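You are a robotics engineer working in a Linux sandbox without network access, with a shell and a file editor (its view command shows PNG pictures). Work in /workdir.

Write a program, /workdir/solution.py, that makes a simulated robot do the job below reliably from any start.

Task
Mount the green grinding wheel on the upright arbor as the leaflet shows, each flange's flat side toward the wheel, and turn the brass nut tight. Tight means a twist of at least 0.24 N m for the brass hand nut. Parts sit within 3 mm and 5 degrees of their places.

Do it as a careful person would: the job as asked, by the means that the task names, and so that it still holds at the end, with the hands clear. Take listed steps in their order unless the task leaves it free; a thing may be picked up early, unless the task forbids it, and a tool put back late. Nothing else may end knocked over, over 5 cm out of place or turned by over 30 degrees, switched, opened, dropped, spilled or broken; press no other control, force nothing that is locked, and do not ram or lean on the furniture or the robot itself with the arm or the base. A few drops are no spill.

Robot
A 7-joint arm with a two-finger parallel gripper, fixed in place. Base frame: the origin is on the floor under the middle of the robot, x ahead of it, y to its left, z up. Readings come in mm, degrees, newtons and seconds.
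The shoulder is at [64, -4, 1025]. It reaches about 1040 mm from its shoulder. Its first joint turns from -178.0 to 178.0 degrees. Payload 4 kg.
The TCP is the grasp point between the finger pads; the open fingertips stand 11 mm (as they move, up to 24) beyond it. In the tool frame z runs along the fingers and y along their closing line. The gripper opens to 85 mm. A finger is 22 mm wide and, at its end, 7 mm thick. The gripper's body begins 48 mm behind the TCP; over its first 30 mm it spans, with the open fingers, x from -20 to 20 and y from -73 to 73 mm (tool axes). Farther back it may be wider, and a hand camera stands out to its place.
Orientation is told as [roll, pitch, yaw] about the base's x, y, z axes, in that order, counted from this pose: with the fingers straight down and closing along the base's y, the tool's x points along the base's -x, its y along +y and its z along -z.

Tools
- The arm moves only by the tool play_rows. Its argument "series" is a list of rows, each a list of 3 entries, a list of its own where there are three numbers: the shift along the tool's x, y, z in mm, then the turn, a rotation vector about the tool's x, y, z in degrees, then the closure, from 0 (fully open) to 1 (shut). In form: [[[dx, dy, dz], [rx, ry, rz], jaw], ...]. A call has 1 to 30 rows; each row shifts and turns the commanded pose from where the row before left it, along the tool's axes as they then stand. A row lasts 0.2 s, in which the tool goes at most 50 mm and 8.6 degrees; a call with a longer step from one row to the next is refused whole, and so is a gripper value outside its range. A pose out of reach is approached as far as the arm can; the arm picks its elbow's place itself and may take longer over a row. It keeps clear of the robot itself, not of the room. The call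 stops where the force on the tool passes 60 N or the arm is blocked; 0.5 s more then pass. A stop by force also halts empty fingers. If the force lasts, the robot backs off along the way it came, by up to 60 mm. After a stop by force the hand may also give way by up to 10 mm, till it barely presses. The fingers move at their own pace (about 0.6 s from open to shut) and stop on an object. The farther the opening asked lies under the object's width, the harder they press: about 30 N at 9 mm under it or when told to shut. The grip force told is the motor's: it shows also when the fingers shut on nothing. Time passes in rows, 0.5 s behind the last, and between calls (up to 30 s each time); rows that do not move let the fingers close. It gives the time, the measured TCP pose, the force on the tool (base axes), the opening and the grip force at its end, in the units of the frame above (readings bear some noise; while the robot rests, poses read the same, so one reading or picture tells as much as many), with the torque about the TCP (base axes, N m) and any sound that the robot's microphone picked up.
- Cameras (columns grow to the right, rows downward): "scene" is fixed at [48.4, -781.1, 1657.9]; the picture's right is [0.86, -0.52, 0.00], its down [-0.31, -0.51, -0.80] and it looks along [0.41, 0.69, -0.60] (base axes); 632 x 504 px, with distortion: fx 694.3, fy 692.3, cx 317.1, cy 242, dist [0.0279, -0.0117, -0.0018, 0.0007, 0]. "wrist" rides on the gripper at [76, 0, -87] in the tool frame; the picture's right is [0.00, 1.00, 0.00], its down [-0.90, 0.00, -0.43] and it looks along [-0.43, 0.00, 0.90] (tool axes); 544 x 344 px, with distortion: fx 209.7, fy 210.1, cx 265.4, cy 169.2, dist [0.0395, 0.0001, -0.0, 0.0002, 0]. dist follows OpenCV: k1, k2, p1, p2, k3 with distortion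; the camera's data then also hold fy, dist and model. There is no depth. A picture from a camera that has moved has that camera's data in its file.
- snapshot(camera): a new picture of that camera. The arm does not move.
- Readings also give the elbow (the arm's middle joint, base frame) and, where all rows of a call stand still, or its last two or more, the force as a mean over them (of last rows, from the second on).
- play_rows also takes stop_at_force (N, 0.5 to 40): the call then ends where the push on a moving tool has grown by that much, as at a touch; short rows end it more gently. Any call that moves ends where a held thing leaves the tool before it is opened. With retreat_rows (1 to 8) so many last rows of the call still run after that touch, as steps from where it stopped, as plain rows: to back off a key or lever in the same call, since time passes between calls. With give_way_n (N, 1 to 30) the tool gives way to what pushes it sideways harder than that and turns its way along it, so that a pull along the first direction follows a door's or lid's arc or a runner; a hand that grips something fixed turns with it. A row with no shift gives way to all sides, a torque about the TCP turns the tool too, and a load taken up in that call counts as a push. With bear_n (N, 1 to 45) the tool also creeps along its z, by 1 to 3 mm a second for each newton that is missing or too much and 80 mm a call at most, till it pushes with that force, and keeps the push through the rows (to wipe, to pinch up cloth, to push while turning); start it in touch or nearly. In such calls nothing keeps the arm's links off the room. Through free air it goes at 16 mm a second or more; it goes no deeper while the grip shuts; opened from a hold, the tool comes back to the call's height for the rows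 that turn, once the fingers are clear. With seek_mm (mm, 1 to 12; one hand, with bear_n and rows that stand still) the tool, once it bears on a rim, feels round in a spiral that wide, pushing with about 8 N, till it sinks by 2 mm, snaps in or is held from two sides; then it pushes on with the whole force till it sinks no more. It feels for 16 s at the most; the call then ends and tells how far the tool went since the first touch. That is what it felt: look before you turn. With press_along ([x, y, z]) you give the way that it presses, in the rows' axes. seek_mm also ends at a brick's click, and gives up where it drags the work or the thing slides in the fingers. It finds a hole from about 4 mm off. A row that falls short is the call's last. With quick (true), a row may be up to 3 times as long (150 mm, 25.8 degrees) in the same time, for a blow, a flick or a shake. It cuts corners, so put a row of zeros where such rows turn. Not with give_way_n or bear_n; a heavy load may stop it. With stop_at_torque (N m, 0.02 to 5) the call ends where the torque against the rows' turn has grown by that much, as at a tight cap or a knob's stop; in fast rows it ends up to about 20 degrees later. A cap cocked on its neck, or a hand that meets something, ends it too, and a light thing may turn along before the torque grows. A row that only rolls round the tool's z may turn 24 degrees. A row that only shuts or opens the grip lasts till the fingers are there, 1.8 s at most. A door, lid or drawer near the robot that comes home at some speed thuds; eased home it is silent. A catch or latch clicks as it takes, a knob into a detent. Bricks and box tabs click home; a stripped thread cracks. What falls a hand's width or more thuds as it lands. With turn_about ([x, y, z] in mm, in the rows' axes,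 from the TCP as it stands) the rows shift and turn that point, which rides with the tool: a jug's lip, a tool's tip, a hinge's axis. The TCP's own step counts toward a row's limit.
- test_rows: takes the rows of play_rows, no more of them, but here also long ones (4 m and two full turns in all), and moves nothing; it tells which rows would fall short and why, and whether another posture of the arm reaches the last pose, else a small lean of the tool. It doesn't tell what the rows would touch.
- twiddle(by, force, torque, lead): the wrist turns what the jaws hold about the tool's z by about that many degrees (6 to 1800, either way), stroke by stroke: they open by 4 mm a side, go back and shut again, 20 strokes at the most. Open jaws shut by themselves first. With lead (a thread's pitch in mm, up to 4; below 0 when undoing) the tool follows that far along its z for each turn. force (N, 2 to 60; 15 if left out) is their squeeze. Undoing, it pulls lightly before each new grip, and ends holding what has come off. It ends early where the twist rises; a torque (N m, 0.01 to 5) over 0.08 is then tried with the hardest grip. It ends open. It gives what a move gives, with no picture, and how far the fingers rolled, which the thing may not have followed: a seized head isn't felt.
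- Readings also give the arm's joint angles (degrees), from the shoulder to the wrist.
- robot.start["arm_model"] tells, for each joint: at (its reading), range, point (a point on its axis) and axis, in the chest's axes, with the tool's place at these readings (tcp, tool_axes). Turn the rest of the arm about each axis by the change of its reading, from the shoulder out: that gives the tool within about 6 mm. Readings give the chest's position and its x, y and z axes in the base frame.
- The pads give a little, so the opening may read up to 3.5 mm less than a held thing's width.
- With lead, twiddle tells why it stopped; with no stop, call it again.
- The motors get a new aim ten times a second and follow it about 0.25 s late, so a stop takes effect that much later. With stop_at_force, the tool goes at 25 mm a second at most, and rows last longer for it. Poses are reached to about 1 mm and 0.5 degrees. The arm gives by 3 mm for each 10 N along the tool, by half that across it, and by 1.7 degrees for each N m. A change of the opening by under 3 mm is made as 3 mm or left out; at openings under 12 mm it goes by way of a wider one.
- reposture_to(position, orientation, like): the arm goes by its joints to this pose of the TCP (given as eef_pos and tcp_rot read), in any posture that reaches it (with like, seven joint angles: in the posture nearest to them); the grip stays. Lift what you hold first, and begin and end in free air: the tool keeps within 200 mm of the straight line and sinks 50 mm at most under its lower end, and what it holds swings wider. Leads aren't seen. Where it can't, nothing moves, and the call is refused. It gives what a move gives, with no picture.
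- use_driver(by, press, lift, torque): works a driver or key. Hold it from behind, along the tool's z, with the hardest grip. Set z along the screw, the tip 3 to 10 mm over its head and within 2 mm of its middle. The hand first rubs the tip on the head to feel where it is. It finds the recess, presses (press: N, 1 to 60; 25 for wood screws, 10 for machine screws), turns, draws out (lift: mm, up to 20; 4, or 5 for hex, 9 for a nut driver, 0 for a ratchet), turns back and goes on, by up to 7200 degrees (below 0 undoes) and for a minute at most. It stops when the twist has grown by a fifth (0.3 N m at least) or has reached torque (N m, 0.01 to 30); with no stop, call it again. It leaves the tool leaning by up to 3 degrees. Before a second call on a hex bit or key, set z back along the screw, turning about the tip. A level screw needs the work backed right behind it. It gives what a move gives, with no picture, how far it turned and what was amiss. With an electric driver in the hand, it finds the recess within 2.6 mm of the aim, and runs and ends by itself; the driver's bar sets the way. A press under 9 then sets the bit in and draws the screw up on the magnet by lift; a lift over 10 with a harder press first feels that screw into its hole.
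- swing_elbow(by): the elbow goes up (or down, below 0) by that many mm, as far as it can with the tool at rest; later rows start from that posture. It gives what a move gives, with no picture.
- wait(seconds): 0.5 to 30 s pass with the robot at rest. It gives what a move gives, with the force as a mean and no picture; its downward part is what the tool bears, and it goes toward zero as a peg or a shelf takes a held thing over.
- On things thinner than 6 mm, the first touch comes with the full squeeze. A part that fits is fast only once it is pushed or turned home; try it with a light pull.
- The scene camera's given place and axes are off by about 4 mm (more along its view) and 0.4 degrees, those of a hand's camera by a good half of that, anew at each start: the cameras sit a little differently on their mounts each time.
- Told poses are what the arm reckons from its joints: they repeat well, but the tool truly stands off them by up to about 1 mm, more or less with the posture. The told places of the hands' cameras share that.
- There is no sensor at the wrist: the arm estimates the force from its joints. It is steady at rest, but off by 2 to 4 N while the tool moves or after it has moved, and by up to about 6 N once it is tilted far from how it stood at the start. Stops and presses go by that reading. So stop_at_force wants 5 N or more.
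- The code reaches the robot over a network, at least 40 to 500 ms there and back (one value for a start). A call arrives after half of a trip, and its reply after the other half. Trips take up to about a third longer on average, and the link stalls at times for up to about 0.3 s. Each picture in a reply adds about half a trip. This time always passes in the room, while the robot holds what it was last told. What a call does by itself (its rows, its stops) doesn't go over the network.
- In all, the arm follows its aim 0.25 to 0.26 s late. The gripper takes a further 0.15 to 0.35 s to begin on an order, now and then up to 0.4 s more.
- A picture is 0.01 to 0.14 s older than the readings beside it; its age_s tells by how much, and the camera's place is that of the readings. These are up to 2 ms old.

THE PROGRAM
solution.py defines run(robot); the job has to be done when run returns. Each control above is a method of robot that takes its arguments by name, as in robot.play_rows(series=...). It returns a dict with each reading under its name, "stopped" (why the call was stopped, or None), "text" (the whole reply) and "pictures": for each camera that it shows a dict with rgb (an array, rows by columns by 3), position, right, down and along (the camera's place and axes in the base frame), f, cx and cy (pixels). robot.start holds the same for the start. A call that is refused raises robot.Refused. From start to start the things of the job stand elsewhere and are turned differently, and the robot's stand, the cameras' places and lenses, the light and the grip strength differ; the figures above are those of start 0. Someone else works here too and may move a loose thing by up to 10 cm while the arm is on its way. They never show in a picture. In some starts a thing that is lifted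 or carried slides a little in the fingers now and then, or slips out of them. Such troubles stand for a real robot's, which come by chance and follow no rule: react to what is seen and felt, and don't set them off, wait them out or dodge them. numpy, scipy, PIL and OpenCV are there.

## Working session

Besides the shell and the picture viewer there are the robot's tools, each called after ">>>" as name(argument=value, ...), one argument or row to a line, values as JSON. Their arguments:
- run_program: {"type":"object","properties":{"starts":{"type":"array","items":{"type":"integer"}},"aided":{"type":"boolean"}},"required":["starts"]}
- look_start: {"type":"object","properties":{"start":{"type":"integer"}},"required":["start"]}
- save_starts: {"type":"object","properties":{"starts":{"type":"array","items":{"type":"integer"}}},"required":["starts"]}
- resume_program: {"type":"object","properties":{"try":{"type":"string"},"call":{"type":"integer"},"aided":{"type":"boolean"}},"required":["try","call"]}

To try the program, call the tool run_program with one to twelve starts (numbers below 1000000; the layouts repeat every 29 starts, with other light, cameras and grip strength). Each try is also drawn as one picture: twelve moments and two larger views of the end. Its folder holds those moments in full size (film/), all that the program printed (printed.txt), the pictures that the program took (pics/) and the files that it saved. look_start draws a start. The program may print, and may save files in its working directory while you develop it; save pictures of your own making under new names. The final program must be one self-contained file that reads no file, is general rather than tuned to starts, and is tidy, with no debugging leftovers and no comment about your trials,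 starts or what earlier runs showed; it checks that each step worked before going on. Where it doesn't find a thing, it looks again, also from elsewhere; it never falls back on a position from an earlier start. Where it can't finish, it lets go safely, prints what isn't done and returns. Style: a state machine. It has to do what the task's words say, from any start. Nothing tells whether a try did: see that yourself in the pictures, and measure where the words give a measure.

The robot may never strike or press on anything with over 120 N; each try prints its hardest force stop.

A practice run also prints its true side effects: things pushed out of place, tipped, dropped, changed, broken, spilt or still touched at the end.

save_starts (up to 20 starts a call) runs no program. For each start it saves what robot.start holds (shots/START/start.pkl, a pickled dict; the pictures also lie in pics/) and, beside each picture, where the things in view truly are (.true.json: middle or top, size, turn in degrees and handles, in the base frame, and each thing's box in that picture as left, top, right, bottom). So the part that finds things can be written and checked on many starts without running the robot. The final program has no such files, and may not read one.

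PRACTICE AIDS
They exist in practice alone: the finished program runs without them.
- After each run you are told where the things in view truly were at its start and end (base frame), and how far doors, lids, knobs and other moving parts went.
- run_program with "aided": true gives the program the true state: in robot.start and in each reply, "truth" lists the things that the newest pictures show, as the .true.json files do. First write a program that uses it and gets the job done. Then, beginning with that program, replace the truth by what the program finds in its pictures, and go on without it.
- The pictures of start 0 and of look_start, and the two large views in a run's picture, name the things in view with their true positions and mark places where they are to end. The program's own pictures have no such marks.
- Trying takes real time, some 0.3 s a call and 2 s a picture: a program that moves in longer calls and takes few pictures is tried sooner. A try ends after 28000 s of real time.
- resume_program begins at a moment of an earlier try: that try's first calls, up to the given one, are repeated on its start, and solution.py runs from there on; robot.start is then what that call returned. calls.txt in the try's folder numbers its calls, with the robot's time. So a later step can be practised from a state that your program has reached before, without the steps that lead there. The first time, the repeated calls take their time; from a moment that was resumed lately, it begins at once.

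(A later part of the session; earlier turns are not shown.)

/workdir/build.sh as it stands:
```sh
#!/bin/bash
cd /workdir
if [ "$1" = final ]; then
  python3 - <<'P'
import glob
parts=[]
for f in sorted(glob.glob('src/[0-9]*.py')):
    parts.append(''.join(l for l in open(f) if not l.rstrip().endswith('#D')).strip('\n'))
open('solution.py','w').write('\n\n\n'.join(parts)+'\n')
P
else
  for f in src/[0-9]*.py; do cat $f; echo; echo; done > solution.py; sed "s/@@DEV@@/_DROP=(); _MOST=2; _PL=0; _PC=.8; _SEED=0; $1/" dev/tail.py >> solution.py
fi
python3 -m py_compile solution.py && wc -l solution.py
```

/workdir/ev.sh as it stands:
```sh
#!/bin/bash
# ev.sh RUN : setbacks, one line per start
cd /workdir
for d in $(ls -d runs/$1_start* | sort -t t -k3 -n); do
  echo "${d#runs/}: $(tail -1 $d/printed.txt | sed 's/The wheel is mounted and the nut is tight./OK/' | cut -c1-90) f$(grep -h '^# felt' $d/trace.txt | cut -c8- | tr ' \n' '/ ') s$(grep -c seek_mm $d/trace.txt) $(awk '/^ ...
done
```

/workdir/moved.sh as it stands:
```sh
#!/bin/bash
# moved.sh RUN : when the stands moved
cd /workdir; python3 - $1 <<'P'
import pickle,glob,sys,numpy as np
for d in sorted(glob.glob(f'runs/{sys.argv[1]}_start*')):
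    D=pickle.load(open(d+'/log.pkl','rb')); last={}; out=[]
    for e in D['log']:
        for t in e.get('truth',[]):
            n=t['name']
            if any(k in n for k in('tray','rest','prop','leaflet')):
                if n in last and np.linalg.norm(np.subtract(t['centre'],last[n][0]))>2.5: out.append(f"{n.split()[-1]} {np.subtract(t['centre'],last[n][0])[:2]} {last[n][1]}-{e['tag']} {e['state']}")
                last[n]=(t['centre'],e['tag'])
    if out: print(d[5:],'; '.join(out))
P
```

```bash
cd /workdir; cat src/40_arm.py src/50_bench.py src/55_wheel.py
```

```text
# ---------------------------------------------------------------- the arm

SHOULDER_JOINT = np.array([60.0, 0.0, 1025.0])
UPPER_ARM, FOREARM, HAND_LENGTH = 421.0, 314.0, 310.0
EASY_SPAN = 717.0          # from the shoulder to the wrist


def bearing(place):
    """Direction of a place as seen from the shoulder."""
    return math.degrees(math.atan2(place[1] - SHOULDER_JOINT[1], place[0] - SHOULDER_JOINT[0]))


def within_reach(place, axes):
    """The place or, if the arm would be stretched there, the nearest one toward the robot."""
    x, y, z = place - HAND_LENGTH * axes[:, 2] - SHOULDER_JOINT
    excess = math.hypot(x, y) - math.sqrt(EASY_SPAN ** 2 - z ** 2)
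    return place - max(excess, 0.0) * level(math.degrees(math.atan2(y, x)))


def is_within_reach(place, axes):
    return apart(place, within_reach(place, axes)) == 0


def posture(place, axes):
    """Joint angles with the elbow up for a pose, or None where that is out of easy reach."""
    wrist = place - HAND_LENGTH * axes[:, 2]
    span = np.linalg.norm(wrist - SHOULDER_JOINT)
    if not 275 < span < 725:
        return None
    lift = math.acos((span ** 2 + UPPER_ARM ** 2 - FOREARM ** 2) / (2 * span * UPPER_ARM))
    shoulder = math.degrees(math.acos((wrist - SHOULDER_JOINT)[2] / span) - lift)
    elbow = math.degrees(math.acos((span ** 2 - UPPER_ARM ** 2 - FOREARM ** 2) / (2 * UPPER_ARM * FOREARM)))
    hand = (turn(UP * bearing(wrist)) @ turn([0, shoulder + elbow, 0])).T @ axes
    sign = 1 if axes[2, 2] < -0.7 else -1
    twist = -math.degrees(math.atan2(sign * hand[1, 2], sign * hand[0, 2]))
    bend = sign * math.degrees(math.acos(np.clip(hand[2, 2], -1, 1)))
    roll = wrap(180 - math.degrees(math.atan2(sign * hand[2, 1], -sign * hand[2, 0])))
    return [bearing(wrist), shoulder, 0.0, elbow, twist, bend, roll] if abs(bend) < 112 else None


class Arm:
    """The robot's controls in terms of poses in the base frame."""

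    def __init__(self, robot):
        self.robot = robot
        self.mount = np.zeros(6)
        self.jaw = 0.0
        self.turning_room = np.full(3, np.inf)     # beyond this corner the hand must not turn
        self.read(robot.start)

    def read(self, reply, aim=None):
        """Take over the readings of a reply; tells whether the call ran to its end.

        aim holds the commanded axes, along which the next rows count."""
        self.reply = reply
        self.place = np.array(reply["eef_pos"], float)
        self.axes = axes_of(reply["tcp_rot"])
        self.width, self.grip_force = reply["grip_width"], reply["grip_force"]
        self.force = np.array(reply["force"], float)
        kept = aim is not None and not reply["stopped"] and np.linalg.norm(turn_between(aim, self.axes)) < 1.2
        self.aim = aim if kept else self.axes
        return not reply["stopped"]

    def look(self):
        picture = self.robot.snapshot(camera="wrist")["pictures"]["wrist"]
        return View(picture, self.mount, (self.place, self.axes, self.width))

    def rows(self, poses, step=45.0, swing=8.0):
        """The rows that lead through the poses, and the axes that each row ends with."""
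        rows, aims, place, axes = [], [], self.place, self.aim
        for next_place, next_axes in poses:
            shift, rotvec = next_place - place, turn_between(axes, next_axes)
            count = max(1, math.ceil(max(np.linalg.norm(shift) / step, np.linalg.norm(rotvec) / swing)))
            for _ in range(count):
                rows.append([(axes.T @ shift / count).tolist(), (rotvec / count).tolist(), self.jaw])
                axes = axes @ turn(rotvec / count)
                aims.append(axes)
            place = next_place
        return rows, aims

    def follow(self, poses, step=45.0, swing=8.0, **options):
        """Go through the poses; tells whether nothing stopped the tool."""
        rows, aims = self.rows(poses, step, swing)
        return all(self.read(self.robot.play_rows(series=rows[k:k + 30], **options), aims[k:k + 30][-1])
                   for k in range(0, len(rows), 30))

    def shift(self, by, step=30.0, **options):
        return self.follow([(self.place + by, self.aim)], step, **options)

    def rise(self, height, step=30.0):
        goal = within_reach(at(self.place, height), self.aim)
        return height - self.place[2] < 3 or self.follow([(goal, self.aim)], step)

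    def is_at(self, place, axes):
        return np.linalg.norm(self.place - place) < 6 and np.linalg.norm(turn_between(self.axes, axes)) < 2

    def point(self, local):
        return self.place + self.axes @ local

    def steer(self, local, goal):
        """Lower a point that rides with the tool to the goal. The joints stick a little, so the
        sideways error is worked off in steps that all keep on downward."""
        for share in (0.4, 0.4, 0.5, 1.0):
            error = goal - self.point(local)
            if apart(error, (0, 0)) < 0.3:
                error[:2] = 0
            elif apart(error, (0, 0)) < 1:
                error[:2] *= 0.6
            if not self.shift(error * [1, 1, share], 10.0):
                return False
        return True

    def press_down(self, height, force, step):
        """Go down to a height or until something bears the tool. A stop takes the sideways
        strain off what rubs, so it tries again as long as that gets it further."""
        for _ in range(4):
            before = self.place[2]
            if self.shift(UP * (height - 4 - before), step, stop_at_force=force) or not (
                    height + 2.5 < self.place[2] < before - 1):
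                break

    def glide(self, place, yaw, lean=0.0, step=45.0):
        """Go as near as is easy to an upright pose, turning the way that suits the wrist's range
        and only where there is room for that."""
        def in_range(angle, where):
            return bearing(where) + (angle - bearing(where)) % 360.0

        first, last = in_range(yaw_of(self.axes), self.place), in_range(yaw, place)
        start, end = np.minimum([self.place, place], self.turning_room)
        leaning = lean_of(self.axes)
        count = int(abs(last - first) // (40 if lean else 120)) + 1
        poses = [(start, self.aim)] if apart(start, self.place) else []
        for share in np.arange(1, count + 1) / count:
            axes = upright(first + (last - first) * share, leaning + (lean - leaning) * share)
            poses.append((within_reach(start + (end - start) * share, axes), axes))
        if apart(end, place):
            poses.append((within_reach(place, axes), axes))
        return self.follow(poses, step) and self.is_at(*poses[-1])

    def reposture(self, place, axes):
        """Go to a pose by the joints, into the posture with the elbow up."""
        try:
            return self.read(self.robot.reposture_to(
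                position=place.tolist(), orientation=rpy_of(axes).tolist(), like=posture(place, axes)), axes)
        except self.robot.Refused:
            return False

    def reaches(self, poses):
        return "every row is in reach" in self.robot.test_rows(series=self.rows(poses, 1e3, 180)[0])["text"]

    def seek(self, along):
        """Feel round for the hole while pressing along a direction of the base frame."""
        self.read(self.robot.play_rows(series=self.still_rows(3), bear_n=8, seek_mm=4,
                                       press_along=(self.aim.T @ along).tolist()))

    def still_rows(self, count):
        return [[[0, 0, 0], [0, 0, 0], self.jaw]] * count

    def set_opening(self, width):
        """The opening that the fingers take with the next move."""
        self.jaw = float(np.clip(1 - width / 85.0, 0, 1))

    def grip(self, width):
        self.set_opening(width)
        self.read(self.robot.play_rows(series=self.still_rows(2)), self.aim)
# ---------------------------------------------------------------- the work place

FINGER_ENDS = {LOWER_FLANGE: 2.5, UPPER_FLANGE: 2.5, BLOTTER: -6.0, BUSH: 5.0, NUT: 4.5,
               UPTURNED_NUT: 2.5}      # over the part's underside
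MOUNT_LEANS, SET_DOWN_LEANS = (-22, 32), (-30, 68)
WALL = 368.0               # a wall may stand this far to the left of the arbor
TOPPLING_TILT = 75.0       # a part that is let go with less tilt falls right side up


def grasp_pose(part, yaw, lean, lift=0.0):
    """The pose for taking a part from above; leaning pads take it nearer to their low corner."""
    kind, axes = part.kind, upright(yaw, lean)
    corner_drop = (11 - abs(lean) / 5) * abs(axes[2, 0])
    height = max(FINGER_ENDS[kind], min(FINGER_ENDS[kind], 1.8) + corner_drop) - 6 * (1 - part.axis[2] ** 2)
    ends = part.middle() + UP * (height - kind.height / 2 + lift) + axes[:, 0] * lean / 5
    return ends - axes[:, 2] * tip_reach(2 * kind.radius), axes


def righting_lean(part, due, axes):
    """The lean of the hand at which a part, gripped with these axes, is right side up."""
    x, _, z = part.axis @ axes * (1 if part.kind is due else -1)
    period = 360 if due in OTHER_WAY_UP else 180
    return (math.degrees(math.atan2(x, -z)) - 20 + period / 2) % period + 20 - period / 2


class Bench:
    """What is known of the arbor and of the things round it."""

    def __init__(self, arbor, heading, grey):
        self.arbor, self.heading, self.grey = arbor, heading, grey
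        self.height = arbor[2]
        self.cruise = self.height + ARBOR_TIP + 50
        self.loose, self.stack, self.stands = [], [], {}

    def seat(self):
        """Height at which the next part comes to rest on the arbor."""
        under = [part for part in self.stack if part.kind is not BUSH]
        return under[-1].foot[2] + under[-1].kind.height if under else self.height + SHOULDER

    def area(self):
        """Middle and half sizes of the area in which parts may lie."""
        return self.arbor + [-25, 0, 0], (225, 385)

    def spindle(self):
        return [Solid(self.arbor, 18, self.height, self.height + SHOULDER),
                Solid(self.arbor, SHAFT_RADIUS, self.height, self.height + ARBOR_TIP)
                ] + [part.solid() for part in self.stack]

    def posts(self, but=None):
        """The round things that may hide others."""
        return self.spindle() + [part.solid() for part in self.loose if part is not but]

    def solids(self, but=None):
        base = [Solid(self.arbor, 2, self.height, self.height + BASE_TOP, (53, 53), self.heading)]
        base += [Solid(self.arbor + 62 * level(self.heading + corner), 7, self.height, self.height + BASE_TOP + 4)
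                 for corner in (45, 135, 225, 315)]
        return self.posts(but) + base + [solid for stand in self.stands.values() for solid in stand]

    def wall_gap(self, points):
        return self.arbor[1] + WALL - points[:, 1].max()

    def backdrop_gap(self, points):
        """Distance from the wall or from where the leaflet may lean behind the arbor."""
        x, _, z = (points - self.arbor).T
        return min((80 + 0.45 * z - x).min(), self.wall_gap(points) + 12)

    def unchanged(self, view, place):
        """Whether all the parts that a view shows round a place were known to lie there."""
        seen = scan([view], self.grey, at(place, self.height), (90, 90), self.spindle(), 0.62)
        return all(any(apart(part.foot, known.foot) < 12 for known in self.loose)
                   for part in seen if apart(part.foot, self.arbor) > 60 and apart(part.foot, place) > 25
                   and self.is_real(part))

    def is_real(self, part):
        """The leaflet behind the arbor has pictures of the parts, which views do not agree on."""
        return len(part.views) > 1 or part.foot[0] < self.arbor[0] + 50

    def is_seated(self, view, kind):
        """Whether a part of this kind sits on top of what is mounted."""
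        seat, shaft = at(self.arbor, self.seat()), [Solid(self.arbor, 8, self.height, self.height + ARBOR_TIP)]
        posts = [] if kind is NUT else shaft
        part = fit_part([view], kind, seat, posts, 2)
        note('seated', part, part.foot - seat)  #D
        return (part.quality > (0.45 if kind is UPPER_FLANGE else 0.56) and apart(part.foot, seat) < 3
                and -6 < part.foot[2] - seat[2] < 4.5 and shows_colour(view, part, self.grey, posts))

    def take_stock(self, views):
        """Note the loose parts, the prop and the rest that some of them lie on, and the tray."""
        seen = scan(views, self.grey, *self.area(), self.spindle())
        for wheel in (part for part in self.stack if part.kind is WHEEL):
            seen += scan(views, self.grey, wheel.foot + UP * WHEEL.height, (50, 50), self.spindle()[1:2], 0.65)
        self.loose = [part for part in sorted(seen, key=lambda part: -part.quality)
                      if apart(part.foot, self.arbor) > 20 and self.is_real(part)]
        self.stands["tray"] = spot_tray(views, self.grey, self.area()[0], (230, 520))
        note('stock', self.loose, self.stands["tray"])  #D
        raised = [part for part in self.loose if part.foot[2] > self.height + 15]
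        for wheel in (part for part in raised if part.kind is WHEEL):
            self.stands["prop"] = [Solid(wheel.foot, 30, self.height, wheel.foot[2])]
        pegs = [part.foot for part in raised if part.kind is BLOTTER]
        if len(pegs) == 2 and 80 < apart(*pegs) < 100:
            along = pegs[1] - pegs[0]
            self.stands["rest"] = [Solid(peg, radius, self.height, peg[2] + rise) for peg in pegs
                                   for radius, rise in ((20, 0), (7, 5))] + [
                Solid(pegs[0] + along / 2, 1, self.height, self.height + 6, (79, 21),
                      math.degrees(math.atan2(along[1], along[0])))]

    def find_fallen(self, before, after, kind):
        """Work out how a part lies that may have fallen. If it is not among those that lie as
        usual, it is sought among the things that have changed."""
        middle, half = self.area()
        posts = [post._replace(radius=post.radius + 4) for post in self.spindle()[1:]]
        sides = FLANGES if kind is UPPER_FLANGE else (kind,)
        usual = [part.foot for part in self.loose if part.kind in sides and part.quality > 0.7]
        found = [find_lying(after, kind, at(place, self.height), self.grey, self.spindle())
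                 for place in usual[:1] or spot_changes(before, after, middle + UP * 14, half, posts)
                 if place[2] < self.height + 30]
        part = max(filter(None, found), key=lambda part: part.quality, default=None)
        if part is None:
            return
        raised = part.middle()[2] - kind.half_height(part.axis) - self.height
        if part.tilt() < 5:
            part.foot, part.axis = part.middle() - UP * kind.height / 2, UP
        if raised < 3.5:
            part.foot[2] = self.height + kind.half_height(part.axis) - part.axis[2] * kind.height / 2
        self.loose = [part] + [other for other in self.loose if apart(other.foot, part.foot) > 22]

    def is_hidden(self, part, eye):
        """The share of a part's rim that other things hide."""
        rim = ring(part.foot + part.axis * part.kind.height, part.kind.radius, part.axis, 12)[0]
        return hidden(eye, rim, self.posts(part)).mean()

    def best_grasp(self, part, due, shunned=()):
        """Yaw and lean of the hand that leave most room and the best view, or None if there is no way.
        The fingers close across the part's axis, and it should take little lean to right the part."""
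        hand = hand_points(part.kind.opening)
        solids = [solid for solid in self.solids(part) if 10 < apart(solid.middle, part.foot) < 300]

        def cost(turned, lean):
            yaw = bearing(part.foot) + turned
            place, axes = grasp_pose(part, yaw, lean)
            if abs(part.axis @ axes[:, 1]) > 0.1 or not is_within_reach(place + UP * (part.kind.height + 12), axes):
                return math.inf
            righting = righting_lean(part, due, axes)
            tilt_left = abs(righting - np.clip(righting, *SET_DOWN_LEANS))
            points = hand @ axes.T + place
            gaps = np.array([solid.gap(points) for solid in solids] + [self.wall_gap(points) + 6])
            return (np.sum(np.maximum(14 - gaps, 0) ** 2) + 1000 * max(0.0, 2 - gaps.min())
                    + 0.03 * max(0.0, 30 - self.backdrop_gap(points)) ** 2
                    + 100 * self.is_hidden(part, place + axes @ CAMERA + UP * 25)
                    + 0.05 * min(abs(turned - 80), abs(turned - 280)) + max(0, abs(turned - 180) - 140)
                    + 2 * abs(lean) + 2 * min(abs(righting), 90) + 3 * min(tilt_left, TOPPLING_TILT)
                    + 400 * (tilt_left > TOPPLING_TILT)
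                    + sum(100 for other in shunned if abs(wrap(yaw - other)) < 25))

        total, turned, lean = min((cost(turned, lean), turned, lean) for turned in range(12, 349, 8)
                                  for lean in (0, 3, 6, 10, 15, 20, 25, 30, -5, -10, -20, -30, -40))
        note('grasp cost', total, turned, lean)  #D
        return (bearing(part.foot) + turned, lean) if total < 3000 else None

    def set_down_poses(self, kind, held, lean):
        """Poses in which the leaning hand sets a held part on a free spot, the roomiest first."""
        hand, solids = hand_points(kind.opening), self.solids()
        middle = held[0] + held[1] * kind.height / 2
        choices = []
        for x, y in itertools.product(range(-160, 1, 32), range(-270, 271, 30)):
            spot = self.arbor + [x, y, 0]
            room = min(solid._replace(foot=0.0).gap(spot[None]) for solid in solids)
            for turned in range(90, 271, 30) if room > kind.radius + 15 else ():
                axes = upright(bearing(spot) + turned, lean)
                height = max(kind.half_height(axes @ held[1]) - axes[2] @ middle, 3 - (hand @ axes[2]).min())
                place = at(spot - axes @ middle, self.height + height)
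                if posture(place, axes) and posture(place + UP * 240, axes):
                    points = hand @ axes.T + place
                    cost = (sum(max(0.0, 25 - solid.gap(points)) ** 2 for solid in solids)
                            + 0.1 * max(0.0, 40 - self.backdrop_gap(points)) ** 2
                            + 0.05 * max(0.0, 110 - room) ** 2 + 0.1 * abs(turned - 180))
                    choices.append((cost, place, axes))
        note('spots', len(choices), min([c[0] for c in choices] or [0]))  #D
        return [(place, axes) for cost, place, axes in sorted(choices, key=lambda choice: choice[0]) if cost < 600]
# ---------------------------------------------------------------- the pinch from the side

WHEEL_OPENING = 36.0
PINCH_DEPTH = 17.0
PINCH_OFFSET = WHEEL.radius - PINCH_DEPTH + tip_reach(WHEEL.height)


def pinch_poses(foot, heading, side):
    """Poses for taking the wheel off its prop: beside it, round its rim, and with the lower
    finger tipping it up until it lies along the pads."""
    def pose(dip, tip, gap):
        rim = foot + 29 * level(heading) + 79 * (math.sin(math.radians(tip)) * UP
                                                 - math.cos(math.radians(tip)) * level(heading))
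        axes = sideways(heading, dip, side)
        return (rim + axes[:, 2] * (PINCH_DEPTH - tip_reach(WHEEL_OPENING))
                + side * axes[:, 1] * (WHEEL_OPENING / 2 - gap)), axes

    place, axes = pose(22, 0, 3.8)
    return [(place - 26 * level(heading), axes), (place, axes), pose(14, 8.2, 0)]


def carry_pose(foot, heading, side):
    """The pose in which the hand holds the wheel level, its underside's middle at foot."""
    return foot + UP * WHEEL.height / 2 - PINCH_OFFSET * level(heading), sideways(heading, 0, side)


def seat_pose(bench, heading, side, back=0.0):
    return carry_pose(at(bench.arbor, bench.seat()) - back * level(heading), heading, side)


def carry_path(bench, start, first, last, side):
    """Poses from over the prop to over the arbor."""
    height = bench.height + ARBOR_TIP + 20
    start, end = at(start, height), at(bench.arbor, height)
    return [carry_pose(start + (end - start) * share, first + (last - first) * share, side)
            for share in np.linspace(0, 1, 7)]


def plan_pinch(bench, wheel, shunned=()):
    """Choices of (heading for taking, heading for mounting, side), the roomiest first."""
    hand = hand_points(WHEEL_OPENING)
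    solids = bench.solids(wheel)
    round_wheel = [solid for solid in solids if apart(solid.middle, wheel.foot) > 10]

    def cost(poses, solids):
        if any(posture(*pose) is None for pose in poses):
            return math.inf
        points = np.vstack([hand @ axes.T + place for place, axes in poses])
        return (sum(max(0.0, 9 - solid.gap(points)) ** 2 for solid in solids)
                + 0.1 * max(0.0, 25 - bench.backdrop_gap(points)) ** 2)

    choices = []
    headings = range(-100, 101, 5)
    for side in (1, -1):
        taking = {h: cost(pinch_poses(wheel.foot, h, side), round_wheel)
                  + sum(100 for other in shunned if abs(h - other) < 20) for h in headings}
        mounting = {h: cost([seat_pose(bench, h, side, back) for back in (0, 28)], solids)
                    for h in headings}
        choices += [(taking[a] + mounting[b] + 0.02 * (abs(a - b) + abs(b)), a, b, side)
                    for a in headings for b in headings if taking[a] + mounting[b] < math.inf]
    for total, a, b, side in sorted(choices):
        if all(posture(*pose) for pose in carry_path(bench, wheel.foot, a, b, side)):
            note('plan', total, a, b, side)  #D
            yield a, b, side
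```

```bash
cd /workdir; cat src/60_job.py
```

```text
# ---------------------------------------------------------------- the job

BENCH_HEIGHT = 740.0       # first guess; the height is measured at the arbor
MOUNT_YAW = 90.0
SETBACKS_A_STEP = 14


class Stuck(Exception):
    """The job cannot be finished."""


class Job:
    """The state machine: each state is a method that returns the next state."""

    def __init__(self, robot):
        self.robot = robot
        self.arm = Arm(robot)
        self.bench = None
        self.guess = None          # rough place of the arbor
        self.first_views = None    # of the whole bench
        self.part = None           # the part that is being fetched
        self.held = None           # its foot and axis in the tool's axes while it is held
        self.taken_at = None       # the tool's pose when it was gripped
        self.pinch = None          # headings and side for the wheel
        self.shunned = []          # turns of the hand that failed in this step
        self.setbacks = 0          # in this step
        self.surveys = 0           # since a part was last in the hand

    def run(self):
        state = self.find_arbor
        try:
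            while state:
                note('STATE', state.__name__); _STATE['s'] = state.__name__  #D
                state = state()
        except Exception as reason:    # whatever went wrong, the hand must let go safely
            import traceback; note(traceback.format_exc())  #D
            self.give_up(reason)

    def setback(self, reason, state):
        note('SETBACK', reason)  #D
        self.setbacks += 1
        if self.setbacks > SETBACKS_A_STEP:
            raise Stuck(reason)
        return state

    @property
    def due(self):
        return (LEAFLET_ORDER + (NUT,))[len(self.bench.stack)]

    # ------------------------------------------------------------ getting one's bearings

    def stand_up(self, heading, yaw):
        """Rise clear of everything and take the usual posture."""
        arm = self.arm
        height = BENCH_HEIGHT + 350
        arm.rise(height, 45)
        if (arm.place > arm.turning_room).any():
            arm.follow([(np.minimum(arm.place, arm.turning_room), arm.aim)])
        poses = [(at(SHOULDER_JOINT + out * level(heading), height), upright(yaw + heading))
                 for out in (440, 380, 500)]
        if not any(arm.reposture(*pose) for pose in poses):
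            arm.follow(poses[:1])
            if not any(arm.reposture(*pose) for pose in poses):
                raise Stuck("the arm cannot take its working posture")

    def overview(self, middle, height=300):
        views = []
        for offset, yaw in (((-90, 210), 270), ((-10, 190), 180), ((-120, 30), 180), ((-10, -130), 180),
                            ((-90, -170), 90)):
            self.arm.glide(middle + at(offset, height), yaw)
            views.append(self.arm.look())
        return views

    def find_arbor(self):
        area = np.array([650, 100, BENCH_HEIGHT]), (320, 500)
        self.stand_up((10, 10, 35, -20)[self.setbacks % 4], 270)
        if self.setbacks == 0:
            view = View(self.robot.snapshot(camera="scene")["pictures"]["scene"])
        else:
            view = self.arm.look()
        self.guess = spot_arbor(view, *area)
        if self.guess is None:
            return self.setback("the arbor is not in sight", self.find_arbor)
        return self.measure_arbor

    def measure_arbor(self):
        arm = self.arm
        high = self.overview(self.guess)
        places = [place for view in high if (place := spot_arbor(view, self.guess, (110, 110))) is not None]
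        if len(places) < 2 or apart(places[0], places[-1]) > 25:
            return self.setback("the arbor is not where it seemed", self.find_arbor)
        guess = (places[0] + places[-1]) / 2
        parallel, leaning = [], []
        for offset in ((0, 0, 260), (-40, 45, 155), (30, -20, 155), (0, 0, 150)):
            arm.glide(guess + offset, MOUNT_YAW)
            parallel.append(arm.look())
        for lean in (20, -20):
            arm.glide(guess + UP * SHOULDER - upright(270, lean)[:, 2] * 120, 270, lean)
            leaning.append(arm.look())
        arm.glide(guess + UP * 170, 270)
        mount, arbor, heading, share = calibrate(high + parallel + leaning, parallel, guess)
        _STATE['cal'] = (mount.copy(), arbor.copy(), heading)  #D
        if share < 0.6:
            return self.setback("the arbor cannot be measured", self.find_arbor)
        arm.mount, self.setbacks = mount, 0
        arm.turning_room[1] = arbor[1] + WALL - 120
        grey = bench_grey(*high[2].plan(arbor - [60, 0, 0], (150, 300), 3.0)[1:])
        self.bench = Bench(arbor, heading, grey)
        self.bench.take_stock(high)
        self.first_views = high
        return self.choose

    def survey(self):
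        """Look over the whole bench again, as at first or, every third time, from a little elsewhere."""
        arm, bench = self.arm, self.bench
        arm.rise(bench.cruise)
        arm.set_opening(85)
        self.surveys += 1
        as_at_first = self.surveys % 3 > 0
        views = self.overview(self.guess + (0 if as_at_first else 40) * level(47 * self.surveys))
        bench.take_stock(views)
        if as_at_first and self.due not in (BLOTTER, WHEEL):
            bench.find_fallen(self.first_views, views, self.due)
        return self.choose

    def choose(self):
        parts = [part for part in self.bench.loose if part.kind is self.due]
        if self.surveys and not parts:
            parts = [part for part in self.bench.loose if part.kind is OTHER_WAY_UP.get(self.due)]
        if not parts:
            return self.setback(f"the {self.due.name} is not to be seen", self.survey)
        self.part = parts[0]
        return self.pinch_wheel if self.due is WHEEL else self.grasp

    # ------------------------------------------------------------ parts that are taken from above

    def find_again(self, views, rise=0.5):
        """Refine the place of the chosen part; tells whether it still lies there."""
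        bench, part = self.bench, self.part
        seen = max((fit_part(views, part.kind, part.foot, bench.posts(part), rise, reaches, part.axis)
                    for reaches in ((3, 2, 1.5), (8, 5, 3, 2, 1.5))), key=lambda seen: seen.quality)
        note('again', seen, seen.foot - part.foot)  #D
        if seen.quality < 0.42 or not shows_colour(views[-1], seen, bench.grey, bench.posts(part)):
            return False
        part.foot = seen.foot
        return True

    def grasp(self):
        arm, bench, part, kind = self.arm, self.bench, self.part, self.due
        choice = bench.best_grasp(part, kind, self.shunned)
        note('choice', choice)  #D
        arm.rise(bench.cruise)
        arm.set_opening(kind.opening)
        if choice is None:
            return self.setback(f"the hand has no way to the {kind.name}", self.survey)
        if not arm.glide(at(grasp_pose(part, *choice)[0], bench.cruise), *choice):
            self.shunned.append(choice[0])
            return self.setback(f"the hand does not get over the {kind.name}", self.survey)
        views = [arm.look()]
        if not (self.find_again(views) and bench.unchanged(views[0], part.foot)):
            return self.setback("things have been moved", self.survey)
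        over = 2 * kind.half_height(part.axis)
        free = arm.follow([grasp_pose(part, *choice, over + 12)], stop_at_force=10)
        if free and bench.is_hidden(part, arm.point(CAMERA)) < 0.5:
            views.append(arm.look())
            if not (self.find_again(views[1:]) and self.find_again(views)):
                self.shunned.append(choice[0])
                return self.setback(f"the {kind.name} has been moved", self.survey)
        free = free and arm.follow([grasp_pose(part, *choice, lift) for lift in (over + 6, 0)],
                                   stop_at_force=10)
        righting = righting_lean(part, kind, arm.axes)
        axis = upright(0, righting)[2]
        held = (part.middle() - arm.place) @ arm.axes * [1, 0, 1] - axis * kind.height / 2, axis
        if not (free and (self.close_on_paper() if kind is BLOTTER else self.close_on(kind))):
            self.shunned.append(choice[0])
            arm.grip(kind.opening)
            return self.setback(f"the {kind.name} could not be gripped", self.survey)
        _STATE.setdefault('picks', []).append((kind.name, part.foot, self.robot.n))  #D
        self.held, self.taken_at = held, (arm.place, arm.aim)
        self.surveys = 0
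        bench.loose.remove(part)
        return self.carry if MOUNT_LEANS[0] < righting < MOUNT_LEANS[1] else self.turn_up

    def close_on(self, kind):
        self.arm.grip(2 * kind.radius - 10)
        return abs(self.arm.width - 2 * kind.radius + 1) < 3.5

    def close_on_paper(self):
        """Paper must not buckle, so the opening is narrowed by half millimetres until the pads
        just bear; the fingers make such a small change only by way of a wider opening. One pad
        alone bears against the rest's pin, too, so the grip is tried by lifting off the pin."""
        arm, earlier = self.arm, 0.0
        for width in 2 * BLOTTER.radius - np.arange(0.7, 4.0, 0.5):
            arm.grip(width)
            if arm.grip_force > 1.2 or arm.grip_force + earlier > 1.7:
                arm.shift(UP * 6)
                if arm.grip_force > 0.7:
                    return True
                arm.set_opening(width + 4)
                arm.shift(-UP * 6)
            earlier = arm.grip_force
            arm.grip(width + 4)
        return False

    def in_hand(self):
        return Part(self.due, self.arm.point(self.held[0]), self.arm.axes @ self.held[1])

    def see_held(self, view):
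        """Measure where the part sits in the fingers; tells whether it is still there."""
        arm, bench = self.arm, self.bench
        if arm.width < {BLOTTER: 0, WHEEL: 15}.get(self.due, 2 * self.due.radius - 6):
            return False
        _STATE.setdefault('hovers', []).append((self.due.name, self.in_hand().foot, self.in_hand().axis, self.robot.n, arm.mount.copy()))  #D
        part = fit_held(view, self.in_hand(), arm.axes, bench.spindle()[1:2])
        if part.quality > 0.4 and shows_colour(view, part, bench.grey):
            self.held = (part.foot - arm.place) @ arm.axes, part.axis @ arm.axes
            return True
        return self.due is not BLOTTER

    def upside_down(self):
        foot, axis = self.held
        self.held = foot + axis * self.due.height, -axis
        return self.setback(f"the {self.due.name} is upside down", self.turn_up)

    def turn_up(self):
        """Set a part that lay askew on a free spot, so that it comes to lie right side up; where
        the hand cannot turn it that far, level with its wrong side up."""
        arm, bench, kind = self.arm, self.bench, self.due
        lean = righting_lean(self.in_hand(), kind, arm.axes)
        if abs(lean - np.clip(lean, *SET_DOWN_LEANS)) > TOPPLING_TILT:
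            lean = wrap(lean + 180)
        lean, heading = float(np.clip(lean, *SET_DOWN_LEANS)), bearing(bench.arbor)
        poses = bench.set_down_poses(kind, self.held, lean)
        leaning = at(SHOULDER_JOINT + 620 * level(heading), bench.height + 280), upright(heading + 180, lean)
        arm.rise(bench.cruise, 20)
        self.stand_up(heading, 180)
        arm.reposture(*leaning)
        for place, axes in poses[:20:2]:
            path = [(place + UP * 240, axes), (place + UP * 30, axes)]
            if arm.grip_force > 5 and arm.reaches(path + [(place, axes)]):
                if arm.follow(path, 30, 6):
                    arm.follow([(place - UP, axes)], 20, stop_at_force=8)
                    arm.grip(kind.opening + 8)
                    arm.shift(-35 * axes[:, 2], 10)
                arm.follow([(at(arm.place, path[0][0][2]), axes), leaning])
                break
        self.stand_up(heading, 180)
        if arm.grip_force > 5:
            self.put_back()
            arm.grip(kind.opening)
        self.held, self.shunned = None, []
        return self.setback(f"the {kind.name} does not lie right side up", self.survey)

    def carry(self):
        arm, bench = self.arm, self.bench
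        lean = righting_lean(self.in_hand(), self.due, arm.axes)
        over = at(bench.arbor, bench.cruise)
        yaw = min(MOUNT_YAW + np.array([0, 20, 40, -20, 60, -40, 80]),
                  key=lambda yaw: apart(over, within_reach(over, upright(yaw, lean))))
        if not (arm.rise(bench.cruise, 20) and arm.glide(over, yaw, lean, 30)):
            return self.setback(f"the {self.due.name} has slipped", self.after_slip)
        return self.align

    def after_slip(self):
        arm = self.arm
        if arm.grip_force > 0.7 and self.see_held(arm.look()):
            return self.carry
        self.held = None
        return self.inspect

    def align(self):
        """Bring the part level over the arbor's tip, measuring both in one picture."""
        arm, bench = self.arm, self.bench
        axes = arm.aim
        for _ in range(3):
            hover = bench.arbor + UP * (ARBOR_TIP + 14) - axes @ self.held[0]
            arm.follow([(hover, axes)], 20, 4)
            view = arm.look()
            if not self.see_held(view):
                return self.setback(f"the {self.due.name} has slipped", self.after_slip)
            part = self.in_hand()
            if part.tilt() < 3:
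                break
            axes = turn(np.degrees(np.cross(part.axis, UP))) @ arm.axes
        if self.due in FLANGES:
            right, wrong = (fit_held(view, replace(part, kind=side), arm.axes, bench.spindle()[1:2])
                            for side in (self.due, OTHER_WAY_UP[self.due]))
            note('side', right.quality - wrong.quality)  #D
            if wrong.quality > right.quality + 0.04:
                return self.upside_down
        posts = [thing.solid(2) for thing in bench.stack + [part]]
        arbor = fit_arbor(view, bench.arbor, bench.heading, posts, not bench.stack)
        if not arm.steer(self.held[0], at(arbor, bench.height + ARBOR_TIP + 2)):
            return self.setback(f"the {self.due.name} has slipped", self.after_slip)
        return self.insert

    def over_seat(self):
        """How far the held part is above the place where it should come to rest."""
        gap = self.in_hand().foot[2] - self.bench.seat() - (THREAD_TRAVEL if self.due is NUT else 0)
        note('gap', gap, self.in_hand().foot[:2] - self.bench.arbor[:2])  #D
        return gap

    def insert(self):
        arm, bench, kind = self.arm, self.bench, self.due
        if kind is BLOTTER:
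            ends = arm.point([0, 0, tip_reach(arm.width)])[2] - 11 * abs(arm.axes[2, 0])
            arm.shift(-UP * (min(ends, self.in_hand().foot[2]) - bench.seat() - 0.5), 10, stop_at_force=8)
            return self.release
        arm.press_down(arm.place[2] - self.over_seat(), 6, 10)
        if self.over_seat() > 2.5 and arm.grip_force > 5:
            arm.seek(-UP)
        if arm.grip_force < 5:
            return self.setback(f"the {kind.name} has slipped", self.after_slip)
        under_tip = bench.height + ARBOR_TIP - self.in_hand().foot[2]
        if self.over_seat() > 2.5 and under_tip < 15:
            arm.shift(UP * (under_tip + 14), 10)
            return self.setback(f"the {kind.name} does not go on", self.align)
        if kind is NUT and self.over_seat() < -3:
            return self.upside_down    # it has found no thread
        return self.screw if kind is NUT else self.release

    def release(self):
        if not self.bench.stack:
            self.centre_camera()
        self.arm.grip(self.due.opening)
        self.held = None
        return self.inspect

    def centre_camera(self):
        """A held part lies midway between the pads, which shows the camera's sideways error."""
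        self.arm.mount[0] -= self.held[0][1]
        self.bench.arbor -= self.held[0][1] * self.arm.axes[:, 1]

    def inspect(self):
        """See whether the part that is due sits on the arbor."""
        arm, bench, kind = self.arm, self.bench, self.due
        arm.rise(bench.cruise)
        arm.set_opening(85)
        for yaw in (MOUNT_YAW, MOUNT_YAW + 50):
            arm.glide(at(bench.arbor, bench.cruise), yaw)
            if bench.is_seated(arm.look(), kind):
                bench.stack.append(Part(kind, at(bench.arbor, bench.seat()), UP))
                self.setbacks, self.shunned = 0, []
                return self.finish if kind is NUT else self.choose
        return self.setback(f"the {kind.name} is not on the arbor", self.survey)

    # ------------------------------------------------------------ the wheel, which is taken from the side

    def pinch_wheel(self):
        arm, bench, wheel = self.arm, self.bench, self.part
        arm.set_opening(WHEEL_OPENING)
        arm.rise(bench.height + 330, 45)
        for self.pinch in itertools.islice(plan_pinch(bench, wheel, self.shunned), 0, 60, 6):
            first, last, side = self.pinch
            poses = pinch_poses(wheel.foot, first, side)
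            place, axes = poses[0]
            if arm.reposture(place + UP * 260, axes) and arm.reaches(
                    poses + carry_path(bench, wheel.foot, *self.pinch) + [seat_pose(bench, last, side)]):
                break
        else:
            raise Stuck("there is no room to take the wheel from the side")
        for height in (70, 0):
            place = pinch_poses(wheel.foot, first, side)[0][0]
            if not arm.follow([(place + UP * height, axes)], stop_at_force=10):
                self.shunned.append(first)
                return self.setback("something is in the way beside the wheel", self.leave_wheel)
            if not self.find_again([arm.look()], 1.5):
                return self.setback("the wheel has been moved", self.leave_wheel)
        beside, round_rim, tipped = pinch_poses(wheel.foot, first, side)
        if arm.follow([beside, round_rim], 10, stop_at_force=10) and arm.follow([tipped], 3, 2):
            arm.grip(0)
        if abs(arm.width - WHEEL.height + 1) > 3.5:
            self.shunned.append(first)
            arm.grip(WHEEL_OPENING)
            arm.follow([round_rim, beside], 5, 2)
            return self.setback("the wheel could not be gripped", self.leave_wheel)
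        place, axes = carry_pose(np.zeros(3), first, side)
        self.held, self.taken_at = (-place @ axes, UP @ axes), (arm.place, arm.aim)
        self.surveys = 0
        bench.loose.remove(wheel)
        return self.carry_wheel

    def carry_wheel(self):
        arm = self.arm
        path = [(arm.place + UP * 50, arm.aim)] + carry_path(self.bench, self.part.foot, *self.pinch)
        free = arm.follow(path, 15, 4)
        if not self.see_held(arm.look()):
            return self.setback("the wheel has slipped", self.leave_wheel)
        if not free:
            self.shunned.append(self.pinch[0])
            self.put_back()
            return self.setback("something is in the wheel's way", self.leave_wheel)
        return self.lower_wheel

    def lower_wheel(self):
        """Lower the wheel round the shaft; where it lands on the bush, try a little to the side."""
        arm, bench = self.arm, self.bench
        seated, axes = seat_pose(bench, *self.pinch[1:])
        over_bush = seated[2] + BUSH.height

        def hover(aim, height):
            return at(aim - axes @ self.held[0], over_bush + height), axes

        arm.follow([hover(bench.arbor, arm.place[2] - over_bush), hover(bench.arbor, 12)], 20, 4, stop_at_force=10)
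        if not self.see_held(arm.look()):
            return self.setback("the wheel has slipped", self.leave_wheel)
        for attempt in range(12):
            aim = bench.arbor + 1.3 * math.sqrt(attempt) * level(self.pinch[1] + 137.5 * (attempt - 1))
            arm.steer(self.held[0], at(aim, self.in_hand().foot[2] + over_bush + 3 - arm.place[2]))
            arm.press_down(seated[2], 8, 5)
            note('wheel gap', arm.place[2] - seated[2])  #D
            if arm.place[2] < seated[2] + 4 or arm.width < 15:
                return self.leave_wheel
            arm.follow([(at(arm.place, over_bush + 12), axes)], 8, 2)
        return self.setback("the wheel does not go over the bush", self.lower_wheel)

    def back_off(self):
        """Open the pinch, raise the wrist a little and draw the fingers back from the wheel's rim."""
        arm = self.arm
        arm.grip(WHEEL_OPENING - 4)
        self.held = None
        heading = math.degrees(math.atan2(arm.axes[1, 2], arm.axes[0, 2]))
        axes = turn(4 * level(heading + 90)) @ arm.aim
        arm.follow([(arm.place, axes), (arm.place - 28 * level(heading), axes)], 10, 2)

    def leave_wheel(self):
        self.back_off()
        self.stand_up(bearing(self.bench.arbor), MOUNT_YAW)
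        return self.inspect

    # ------------------------------------------------------------ the nut

    def screw(self):
        arm = self.arm
        rolled, needed = 0.0, 360 * THREAD_TRAVEL / THREAD_PITCH
        nut = self.in_hand()
        if abs(lean_of(arm.axes)) > 1.5 or apart(nut.foot, arm.place) > 1.5:
            arm.grip(NUT.opening)
            arm.follow([grasp_pose(nut, yaw_of(arm.axes), 0)], 5, 4)
        self.held = None
        while rolled < needed + 300:
            by = float(np.clip(needed + 320 - rolled, 90, 720))
            if not arm.read(self.robot.twiddle(by=by, force=20, torque=0.3, lead=THREAD_PITCH)):
                break
            rolled += max(arm.reply["fingers rolled"], 90)
        return self.tighten

    def tighten(self):
        """Hard strokes until the nut has withstood well over the twist that is asked for."""
        arm = self.arm
        felt = 0
        for stroke in range(10):
            arm.grip(NUT.opening)
            arm.glide(arm.place, MOUNT_YAW + 70 + 10 * stroke)
            arm.grip(0)
            limit = 0.32 if stroke % 2 else 0.55
            felt += not arm.follow([(arm.place, arm.aim @ turn([0, 0, 48]))], swing=8, stop_at_torque=limit)
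            if felt >= 2 and stroke >= 4:
                break
        note('felt', felt, stroke)  #D
        if not felt:
            raise Stuck("the nut does not get tight")
        return self.release

    # ------------------------------------------------------------ the end

    def finish(self):
        self.arm.glide(self.bench.arbor + [-150, 0, 300], MOUNT_YAW)
        print("The wheel is mounted and the nut is tight.")

    def put_back(self):
        """Set the held part down where it was taken."""
        arm, bench = self.arm, self.bench
        place, axes = self.taken_at
        arm.rise(bench.cruise)
        if self.due is WHEEL:
            arm.follow([(at(place, bench.cruise), axes)], 15, 4)
        else:
            arm.glide(at(place, bench.cruise), yaw_of(axes), lean_of(axes), 30)
        arm.follow([(place + UP * 30, axes), (place, axes)], 10, stop_at_force=8)

    def let_go(self):
        """Open the hand where nothing can fall, and draw it back."""
        arm = self.arm
        if self.held is not None and arm.width > 15:
            self.put_back()
        if abs(arm.axes[2, 2]) < 0.5:
            self.back_off()
        else:
            arm.grip(max(arm.width, self.due.opening if self.bench else 0))
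        arm.rise(BENCH_HEIGHT + 300)

    def give_up(self, reason):
        try:
            self.let_go()
        except self.robot.Refused:
            print("The hand could not be drawn back.")
        mounted = len(self.bench.stack) if self.bench else 0
        print(f"Stopped: {reason}. Not mounted: {', '.join(kind.name for kind in LEAFLET_ORDER[mounted:])}."
              " The nut is not tight.")


def run(robot):
    Job(robot).run()
```

```bash
cd /workdir; ./build.sh
```

```text
1704 solution.py
```

>>> run_program(
  starts=[108,137,84,87,88,89,90,91],
  aided=true,
)

```text
start 108: the program ran to its end; ended at 627 s after 193 calls; force stops 0; side effects: none; picture: runs/028_start108/film.png
truly, at the start (base frame, mm): wheel flange middle [635.0, 480.0, 746.0], turned -101.0 degrees; paper blotter middle [496.0, 323.0, 758.0], turned -94.0 degrees; reducing bush middle [611.0, -17.0, 749.0], turned 97.0 degrees; green grinding wheel middle [544.0, 7.0, 780.0], turned -83.0 degrees; paper blotter middle [490.0, 233.0, 758.0], turned -94.0 degrees; wheel flange middle [598.0, 329.0, 747.0], turned 70.0 degrees; brass hand nut middle [646.0, 103.0, 748.0], turned 36.0 degrees; blotter rest middle [493.0, 278.0, 751.0], turned -94.0 degrees
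truly, at the end (base frame, mm): paper blotter middle [635.0, 230.0, 824.0], turned -94.0 degrees; green grinding wheel middle [636.0, 230.0, 814.0], turned -69.0 degrees; wheel flange middle [635.0, 230.0, 831.0], turned -148.0 degrees; brass hand nut middle [635.0, 230.0, 846.0], turned 18.0 degrees; blotter rest middle [490.0, 279.0, 751.0], turned -94.0 degrees; round wooden prop middle [545.0, 7.0, 755.0], turned -83.0 degrees; arbor leaflet middle [873.0, 297.0, 873.0], turned -70.0 degrees
The wheel is mounted and the nut is tight.

start 137: the program ran to its end; ended at 573 s after 194 calls; force stops 0; side effects: none; picture: runs/028_start137/film.png
truly, at the start (base frame, mm): wheel flange middle [635.0, 480.0, 746.0], turned -101.0 degrees; paper blotter middle [496.0, 323.0, 758.0], turned -94.0 degrees; reducing bush middle [611.0, -17.0, 749.0], turned 97.0 degrees; green grinding wheel middle [544.0, 7.0, 780.0], turned -83.0 degrees; paper blotter middle [490.0, 233.0, 758.0], turned -94.0 degrees; wheel flange middle [598.0, 329.0, 747.0], turned 70.0 degrees; brass hand nut middle [646.0, 103.0, 748.0], turned 36.0 degrees
truly, at the end (base frame, mm): paper blotter middle [635.0, 230.0, 824.0], turned -94.0 degrees; green grinding wheel middle [636.0, 230.0, 814.0], turned -69.0 degrees; wheel flange middle [635.0, 230.0, 831.0], turned -149.0 degrees; brass hand nut middle [635.0, 230.0, 846.0], turned 19.0 degrees; blotter rest middle [488.0, 279.0, 751.0], turned -95.0 degrees; round wooden prop middle [544.0, 7.0, 755.0], turned -83.0 degrees; arbor leaflet middle [873.0, 297.0, 873.0], turned -70.0 degrees
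The wheel is mounted and the nut is tight.

start 84: the program ran to its end; ended at 653 s after 209 calls; force stops 0; side effects: none; picture: runs/028_start84/film.png
truly, at the start (base frame, mm): 
truly, at the end (base frame, mm): paper blotter middle [585.0, 129.0, 824.0], turned 89.0 degrees; green grinding wheel middle [586.0, 130.0, 814.0], turned -60.0 degrees; wheel flange middle [585.0, 130.0, 831.0], turned 81.0 degrees; brass hand nut middle [585.0, 130.0, 846.0], turned -171.0 degrees; blotter rest middle [438.0, 141.0, 751.0], turned -65.0 degrees; round wooden prop middle [582.0, -34.0, 755.0], turned -65.0 degrees; arbor leaflet middle [815.0, 86.0, 873.0], turned -99.0 degrees
The wheel is mounted and the nut is tight.

start 87: the program ran to its end; ended at 590 s after 194 calls; force stops 0; side effects: none; picture: runs/028_start87/film.png
truly, at the start (base frame, mm): wheel flange middle [691.0, 213.0, 746.0], turned -96.0 degrees; paper blotter middle [585.0, 100.0, 758.0], turned -90.0 degrees; reducing bush middle [724.0, 149.0, 749.0], turned 167.0 degrees; green grinding wheel middle [669.0, -155.0, 780.0], turned -85.0 degrees; paper blotter middle [585.0, 10.0, 758.0], turned -90.0 degrees; wheel flange middle [580.0, -75.0, 747.0], turned -1.0 degrees; brass hand nut middle [565.0, 172.0, 748.0], turned -93.0 degrees; blotter rest middle [585.0, 55.0, 751.0], turned -90.0 degrees
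truly, at the end (base frame, mm): paper blotter middle [735.0, 30.0, 824.0], turned -88.0 degrees; green grinding wheel middle [735.0, 30.0, 814.0], turned -149.0 degrees; wheel flange middle [735.0, 29.0, 831.0], turned 20.0 degrees; brass hand nut middle [735.0, 30.0, 846.0], turned -120.0 degrees; blotter rest middle [585.0, 55.0, 751.0], turned -90.0 degrees; round wooden prop middle [670.0, -154.0, 755.0], turned -85.0 degrees
The wheel is mounted and the nut is tight.

start 88: the program ran to its end; ended at 595 s after 194 calls; force stops 0; side effects: none; picture: runs/028_start88/film.png
truly, at the start (base frame, mm): wheel flange middle [450.0, 301.0, 746.0], turned -99.0 degrees; paper blotter middle [428.0, 147.0, 758.0], turned -84.0 degrees; reducing bush middle [583.0, -44.0, 749.0], turned -159.0 degrees; green grinding wheel middle [501.0, -83.0, 780.0], turned -99.0 degrees; paper blotter middle [437.0, 57.0, 758.0], turned -84.0 degrees; wheel flange middle [552.0, 330.0, 747.0], turned -177.0 degrees; brass hand nut middle [502.0, 149.0, 748.0], turned 152.0 degrees; blotter rest middle [432.0, 102.0, 751.0], turned -84.0 degrees; round wooden prop middle [501.0, -83.0, 755.0], turned -99.0 degrees; arbor leaflet middle [777.0, 120.0, 873.0], turned -81.0 degrees
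truly, at the end (base frame, mm): paper blotter middle [585.0, 79.0, 824.0], turned -91.0 degrees; green grinding wheel middle [586.0, 80.0, 814.0], turned -99.0 degrees; wheel flange middle [585.0, 80.0, 831.0], turned 163.0 degrees; brass hand nut middle [585.0, 80.0, 846.0], turned -74.0 degrees; blotter rest middle [432.0, 102.0, 751.0], turned -84.0 degrees; round wooden prop middle [502.0, -82.0, 755.0], turned -99.0 degrees; arbor leaflet middle [777.0, 120.0, 873.0], turned -81.0 degrees
The wheel is mounted and the nut is tight.

start 89: the program ran to its end; ended at 619 s after 198 calls; force stops 0; side effects: none; picture: runs/028_start89/film.png
truly, at the start (base frame, mm): wheel flange middle [473.0, 294.0, 746.0], turned -92.0 degrees; paper blotter middle [447.0, 97.0, 758.0], turned -112.0 degrees; reducing bush middle [610.0, 181.0, 749.0], turned -165.0 degrees; green grinding wheel middle [546.0, -141.0, 780.0], turned -87.0 degrees; paper blotter middle [414.0, 13.0, 758.0], turned -112.0 degrees; wheel flange middle [485.0, 225.0, 747.0], turned -90.0 degrees; brass hand nut middle [666.0, 269.0, 748.0], turned -36.0 degrees; blotter rest middle [430.0, 55.0, 751.0], turned -112.0 degrees; round wooden prop middle [546.0, -141.0, 755.0], turned -87.0 degrees; arbor leaflet middle [824.0, 25.0, 873.0], turned -96.0 degrees; orange scrap tray middle [520.0, -275.0, 755.0], turned 0.0 degrees
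truly, at the end (base frame, mm): paper blotter middle [585.0, 79.0, 824.0], turned -89.0 degrees; green grinding wheel middle [585.0, 80.0, 814.0], turned -68.0 degrees; wheel flange middle [585.0, 80.0, 831.0], turned -105.0 degrees; brass hand nut middle [585.0, 80.0, 846.0], turned 46.0 degrees; blotter rest middle [430.0, 55.0, 751.0], turned -112.0 degrees; round wooden prop middle [546.0, -141.0, 755.0], turned -87.0 degrees; arbor leaflet middle [824.0, 25.0, 873.0], turned -96.0 degrees
The wheel is mounted and the nut is tight.

start 90: the program ran to its end; ended at 553 s after 191 calls; force stops 0; side effects: none; picture: runs/028_start90/film.png
truly, at the start (base frame, mm): wheel flange middle [525.0, 331.0, 746.0], turned -87.0 degrees; paper blotter middle [453.0, 207.0, 758.0], turned -73.0 degrees; reducing bush middle [664.0, 89.0, 749.0], turned 82.0 degrees; green grinding wheel middle [632.0, -14.0, 780.0], turned -90.0 degrees; paper blotter middle [480.0, 121.0, 758.0], turned -73.0 degrees; wheel flange middle [430.0, 409.0, 747.0], turned 52.0 degrees; brass hand nut middle [509.0, 47.0, 748.0], turned -176.0 degrees
truly, at the end (base frame, mm): paper blotter middle [635.0, 179.0, 824.0], turned -87.0 degrees; green grinding wheel middle [635.0, 180.0, 814.0], turned -76.0 degrees; wheel flange middle [635.0, 180.0, 831.0], turned 17.0 degrees; brass hand nut middle [635.0, 180.0, 846.0], turned 166.0 degrees; blotter rest middle [467.0, 164.0, 751.0], turned -73.0 degrees; round wooden prop middle [632.0, -15.0, 755.0], turned -90.0 degrees; arbor leaflet middle [874.0, 124.0, 873.0], turned -75.0 degrees
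The wheel is mounted and the nut is tight.

start 91: the program ran to its end; ended at 587 s after 196 calls; force stops 0; side effects: none; picture: runs/028_start91/film.png
truly, at the start (base frame, mm): wheel flange middle [646.0, 402.0, 746.0], turned -112.0 degrees; paper blotter middle [521.0, 313.0, 758.0], turned -76.0 degrees; reducing bush middle [586.0, 123.0, 749.0], turned 58.0 degrees; green grinding wheel middle [540.0, 22.0, 780.0], turned -110.0 degrees; paper blotter middle [543.0, 226.0, 758.0], turned -76.0 degrees; wheel flange middle [644.0, 314.0, 747.0], turned -43.0 degrees; brass hand nut middle [662.0, 64.0, 748.0], turned -131.0 degrees; blotter rest middle [532.0, 269.0, 751.0], turned -76.0 degrees; round wooden prop middle [540.0, 22.0, 755.0], turned -110.0 degrees
truly, at the end (base frame, mm): paper blotter middle [685.0, 180.0, 824.0], turned -89.0 degrees; green grinding wheel middle [685.0, 180.0, 814.0], turned -110.0 degrees; wheel flange middle [685.0, 180.0, 831.0], turned -58.0 degrees; brass hand nut middle [685.0, 180.0, 846.0], turned -143.0 degrees; blotter rest middle [532.0, 269.0, 751.0], turned -76.0 degrees; round wooden prop middle [540.0, 21.0, 755.0], turned -110.0 degrees
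The wheel is mounted and the nut is tight.
```

```bash
cd /workdir; ./ev.sh 028; ./moved.sh 028; grep -h "^# plan" runs/028_start108/trace.txt runs/028_start137/trace.txt
```

```text
028_start84: OK f2/4  s0 [30 lower flange has been moved]
028_start87: OK f3/4  s0 
028_start88: OK f3/4  s0 
028_start89: OK f2/4  s0 
028_start90: OK f3/4  s0 
028_start91: OK f2/5  s0 
028_start108: OK f3/4  s0 
028_start137: OK f2/4  s0 
028_start108 rest [-3.  1.] 99-110 inspect
028_start137 rest [-5.  1.] 99-111 inspect
# plan 115.17 -30 -15 -1
# plan 122.24 -30 -15 -1
```

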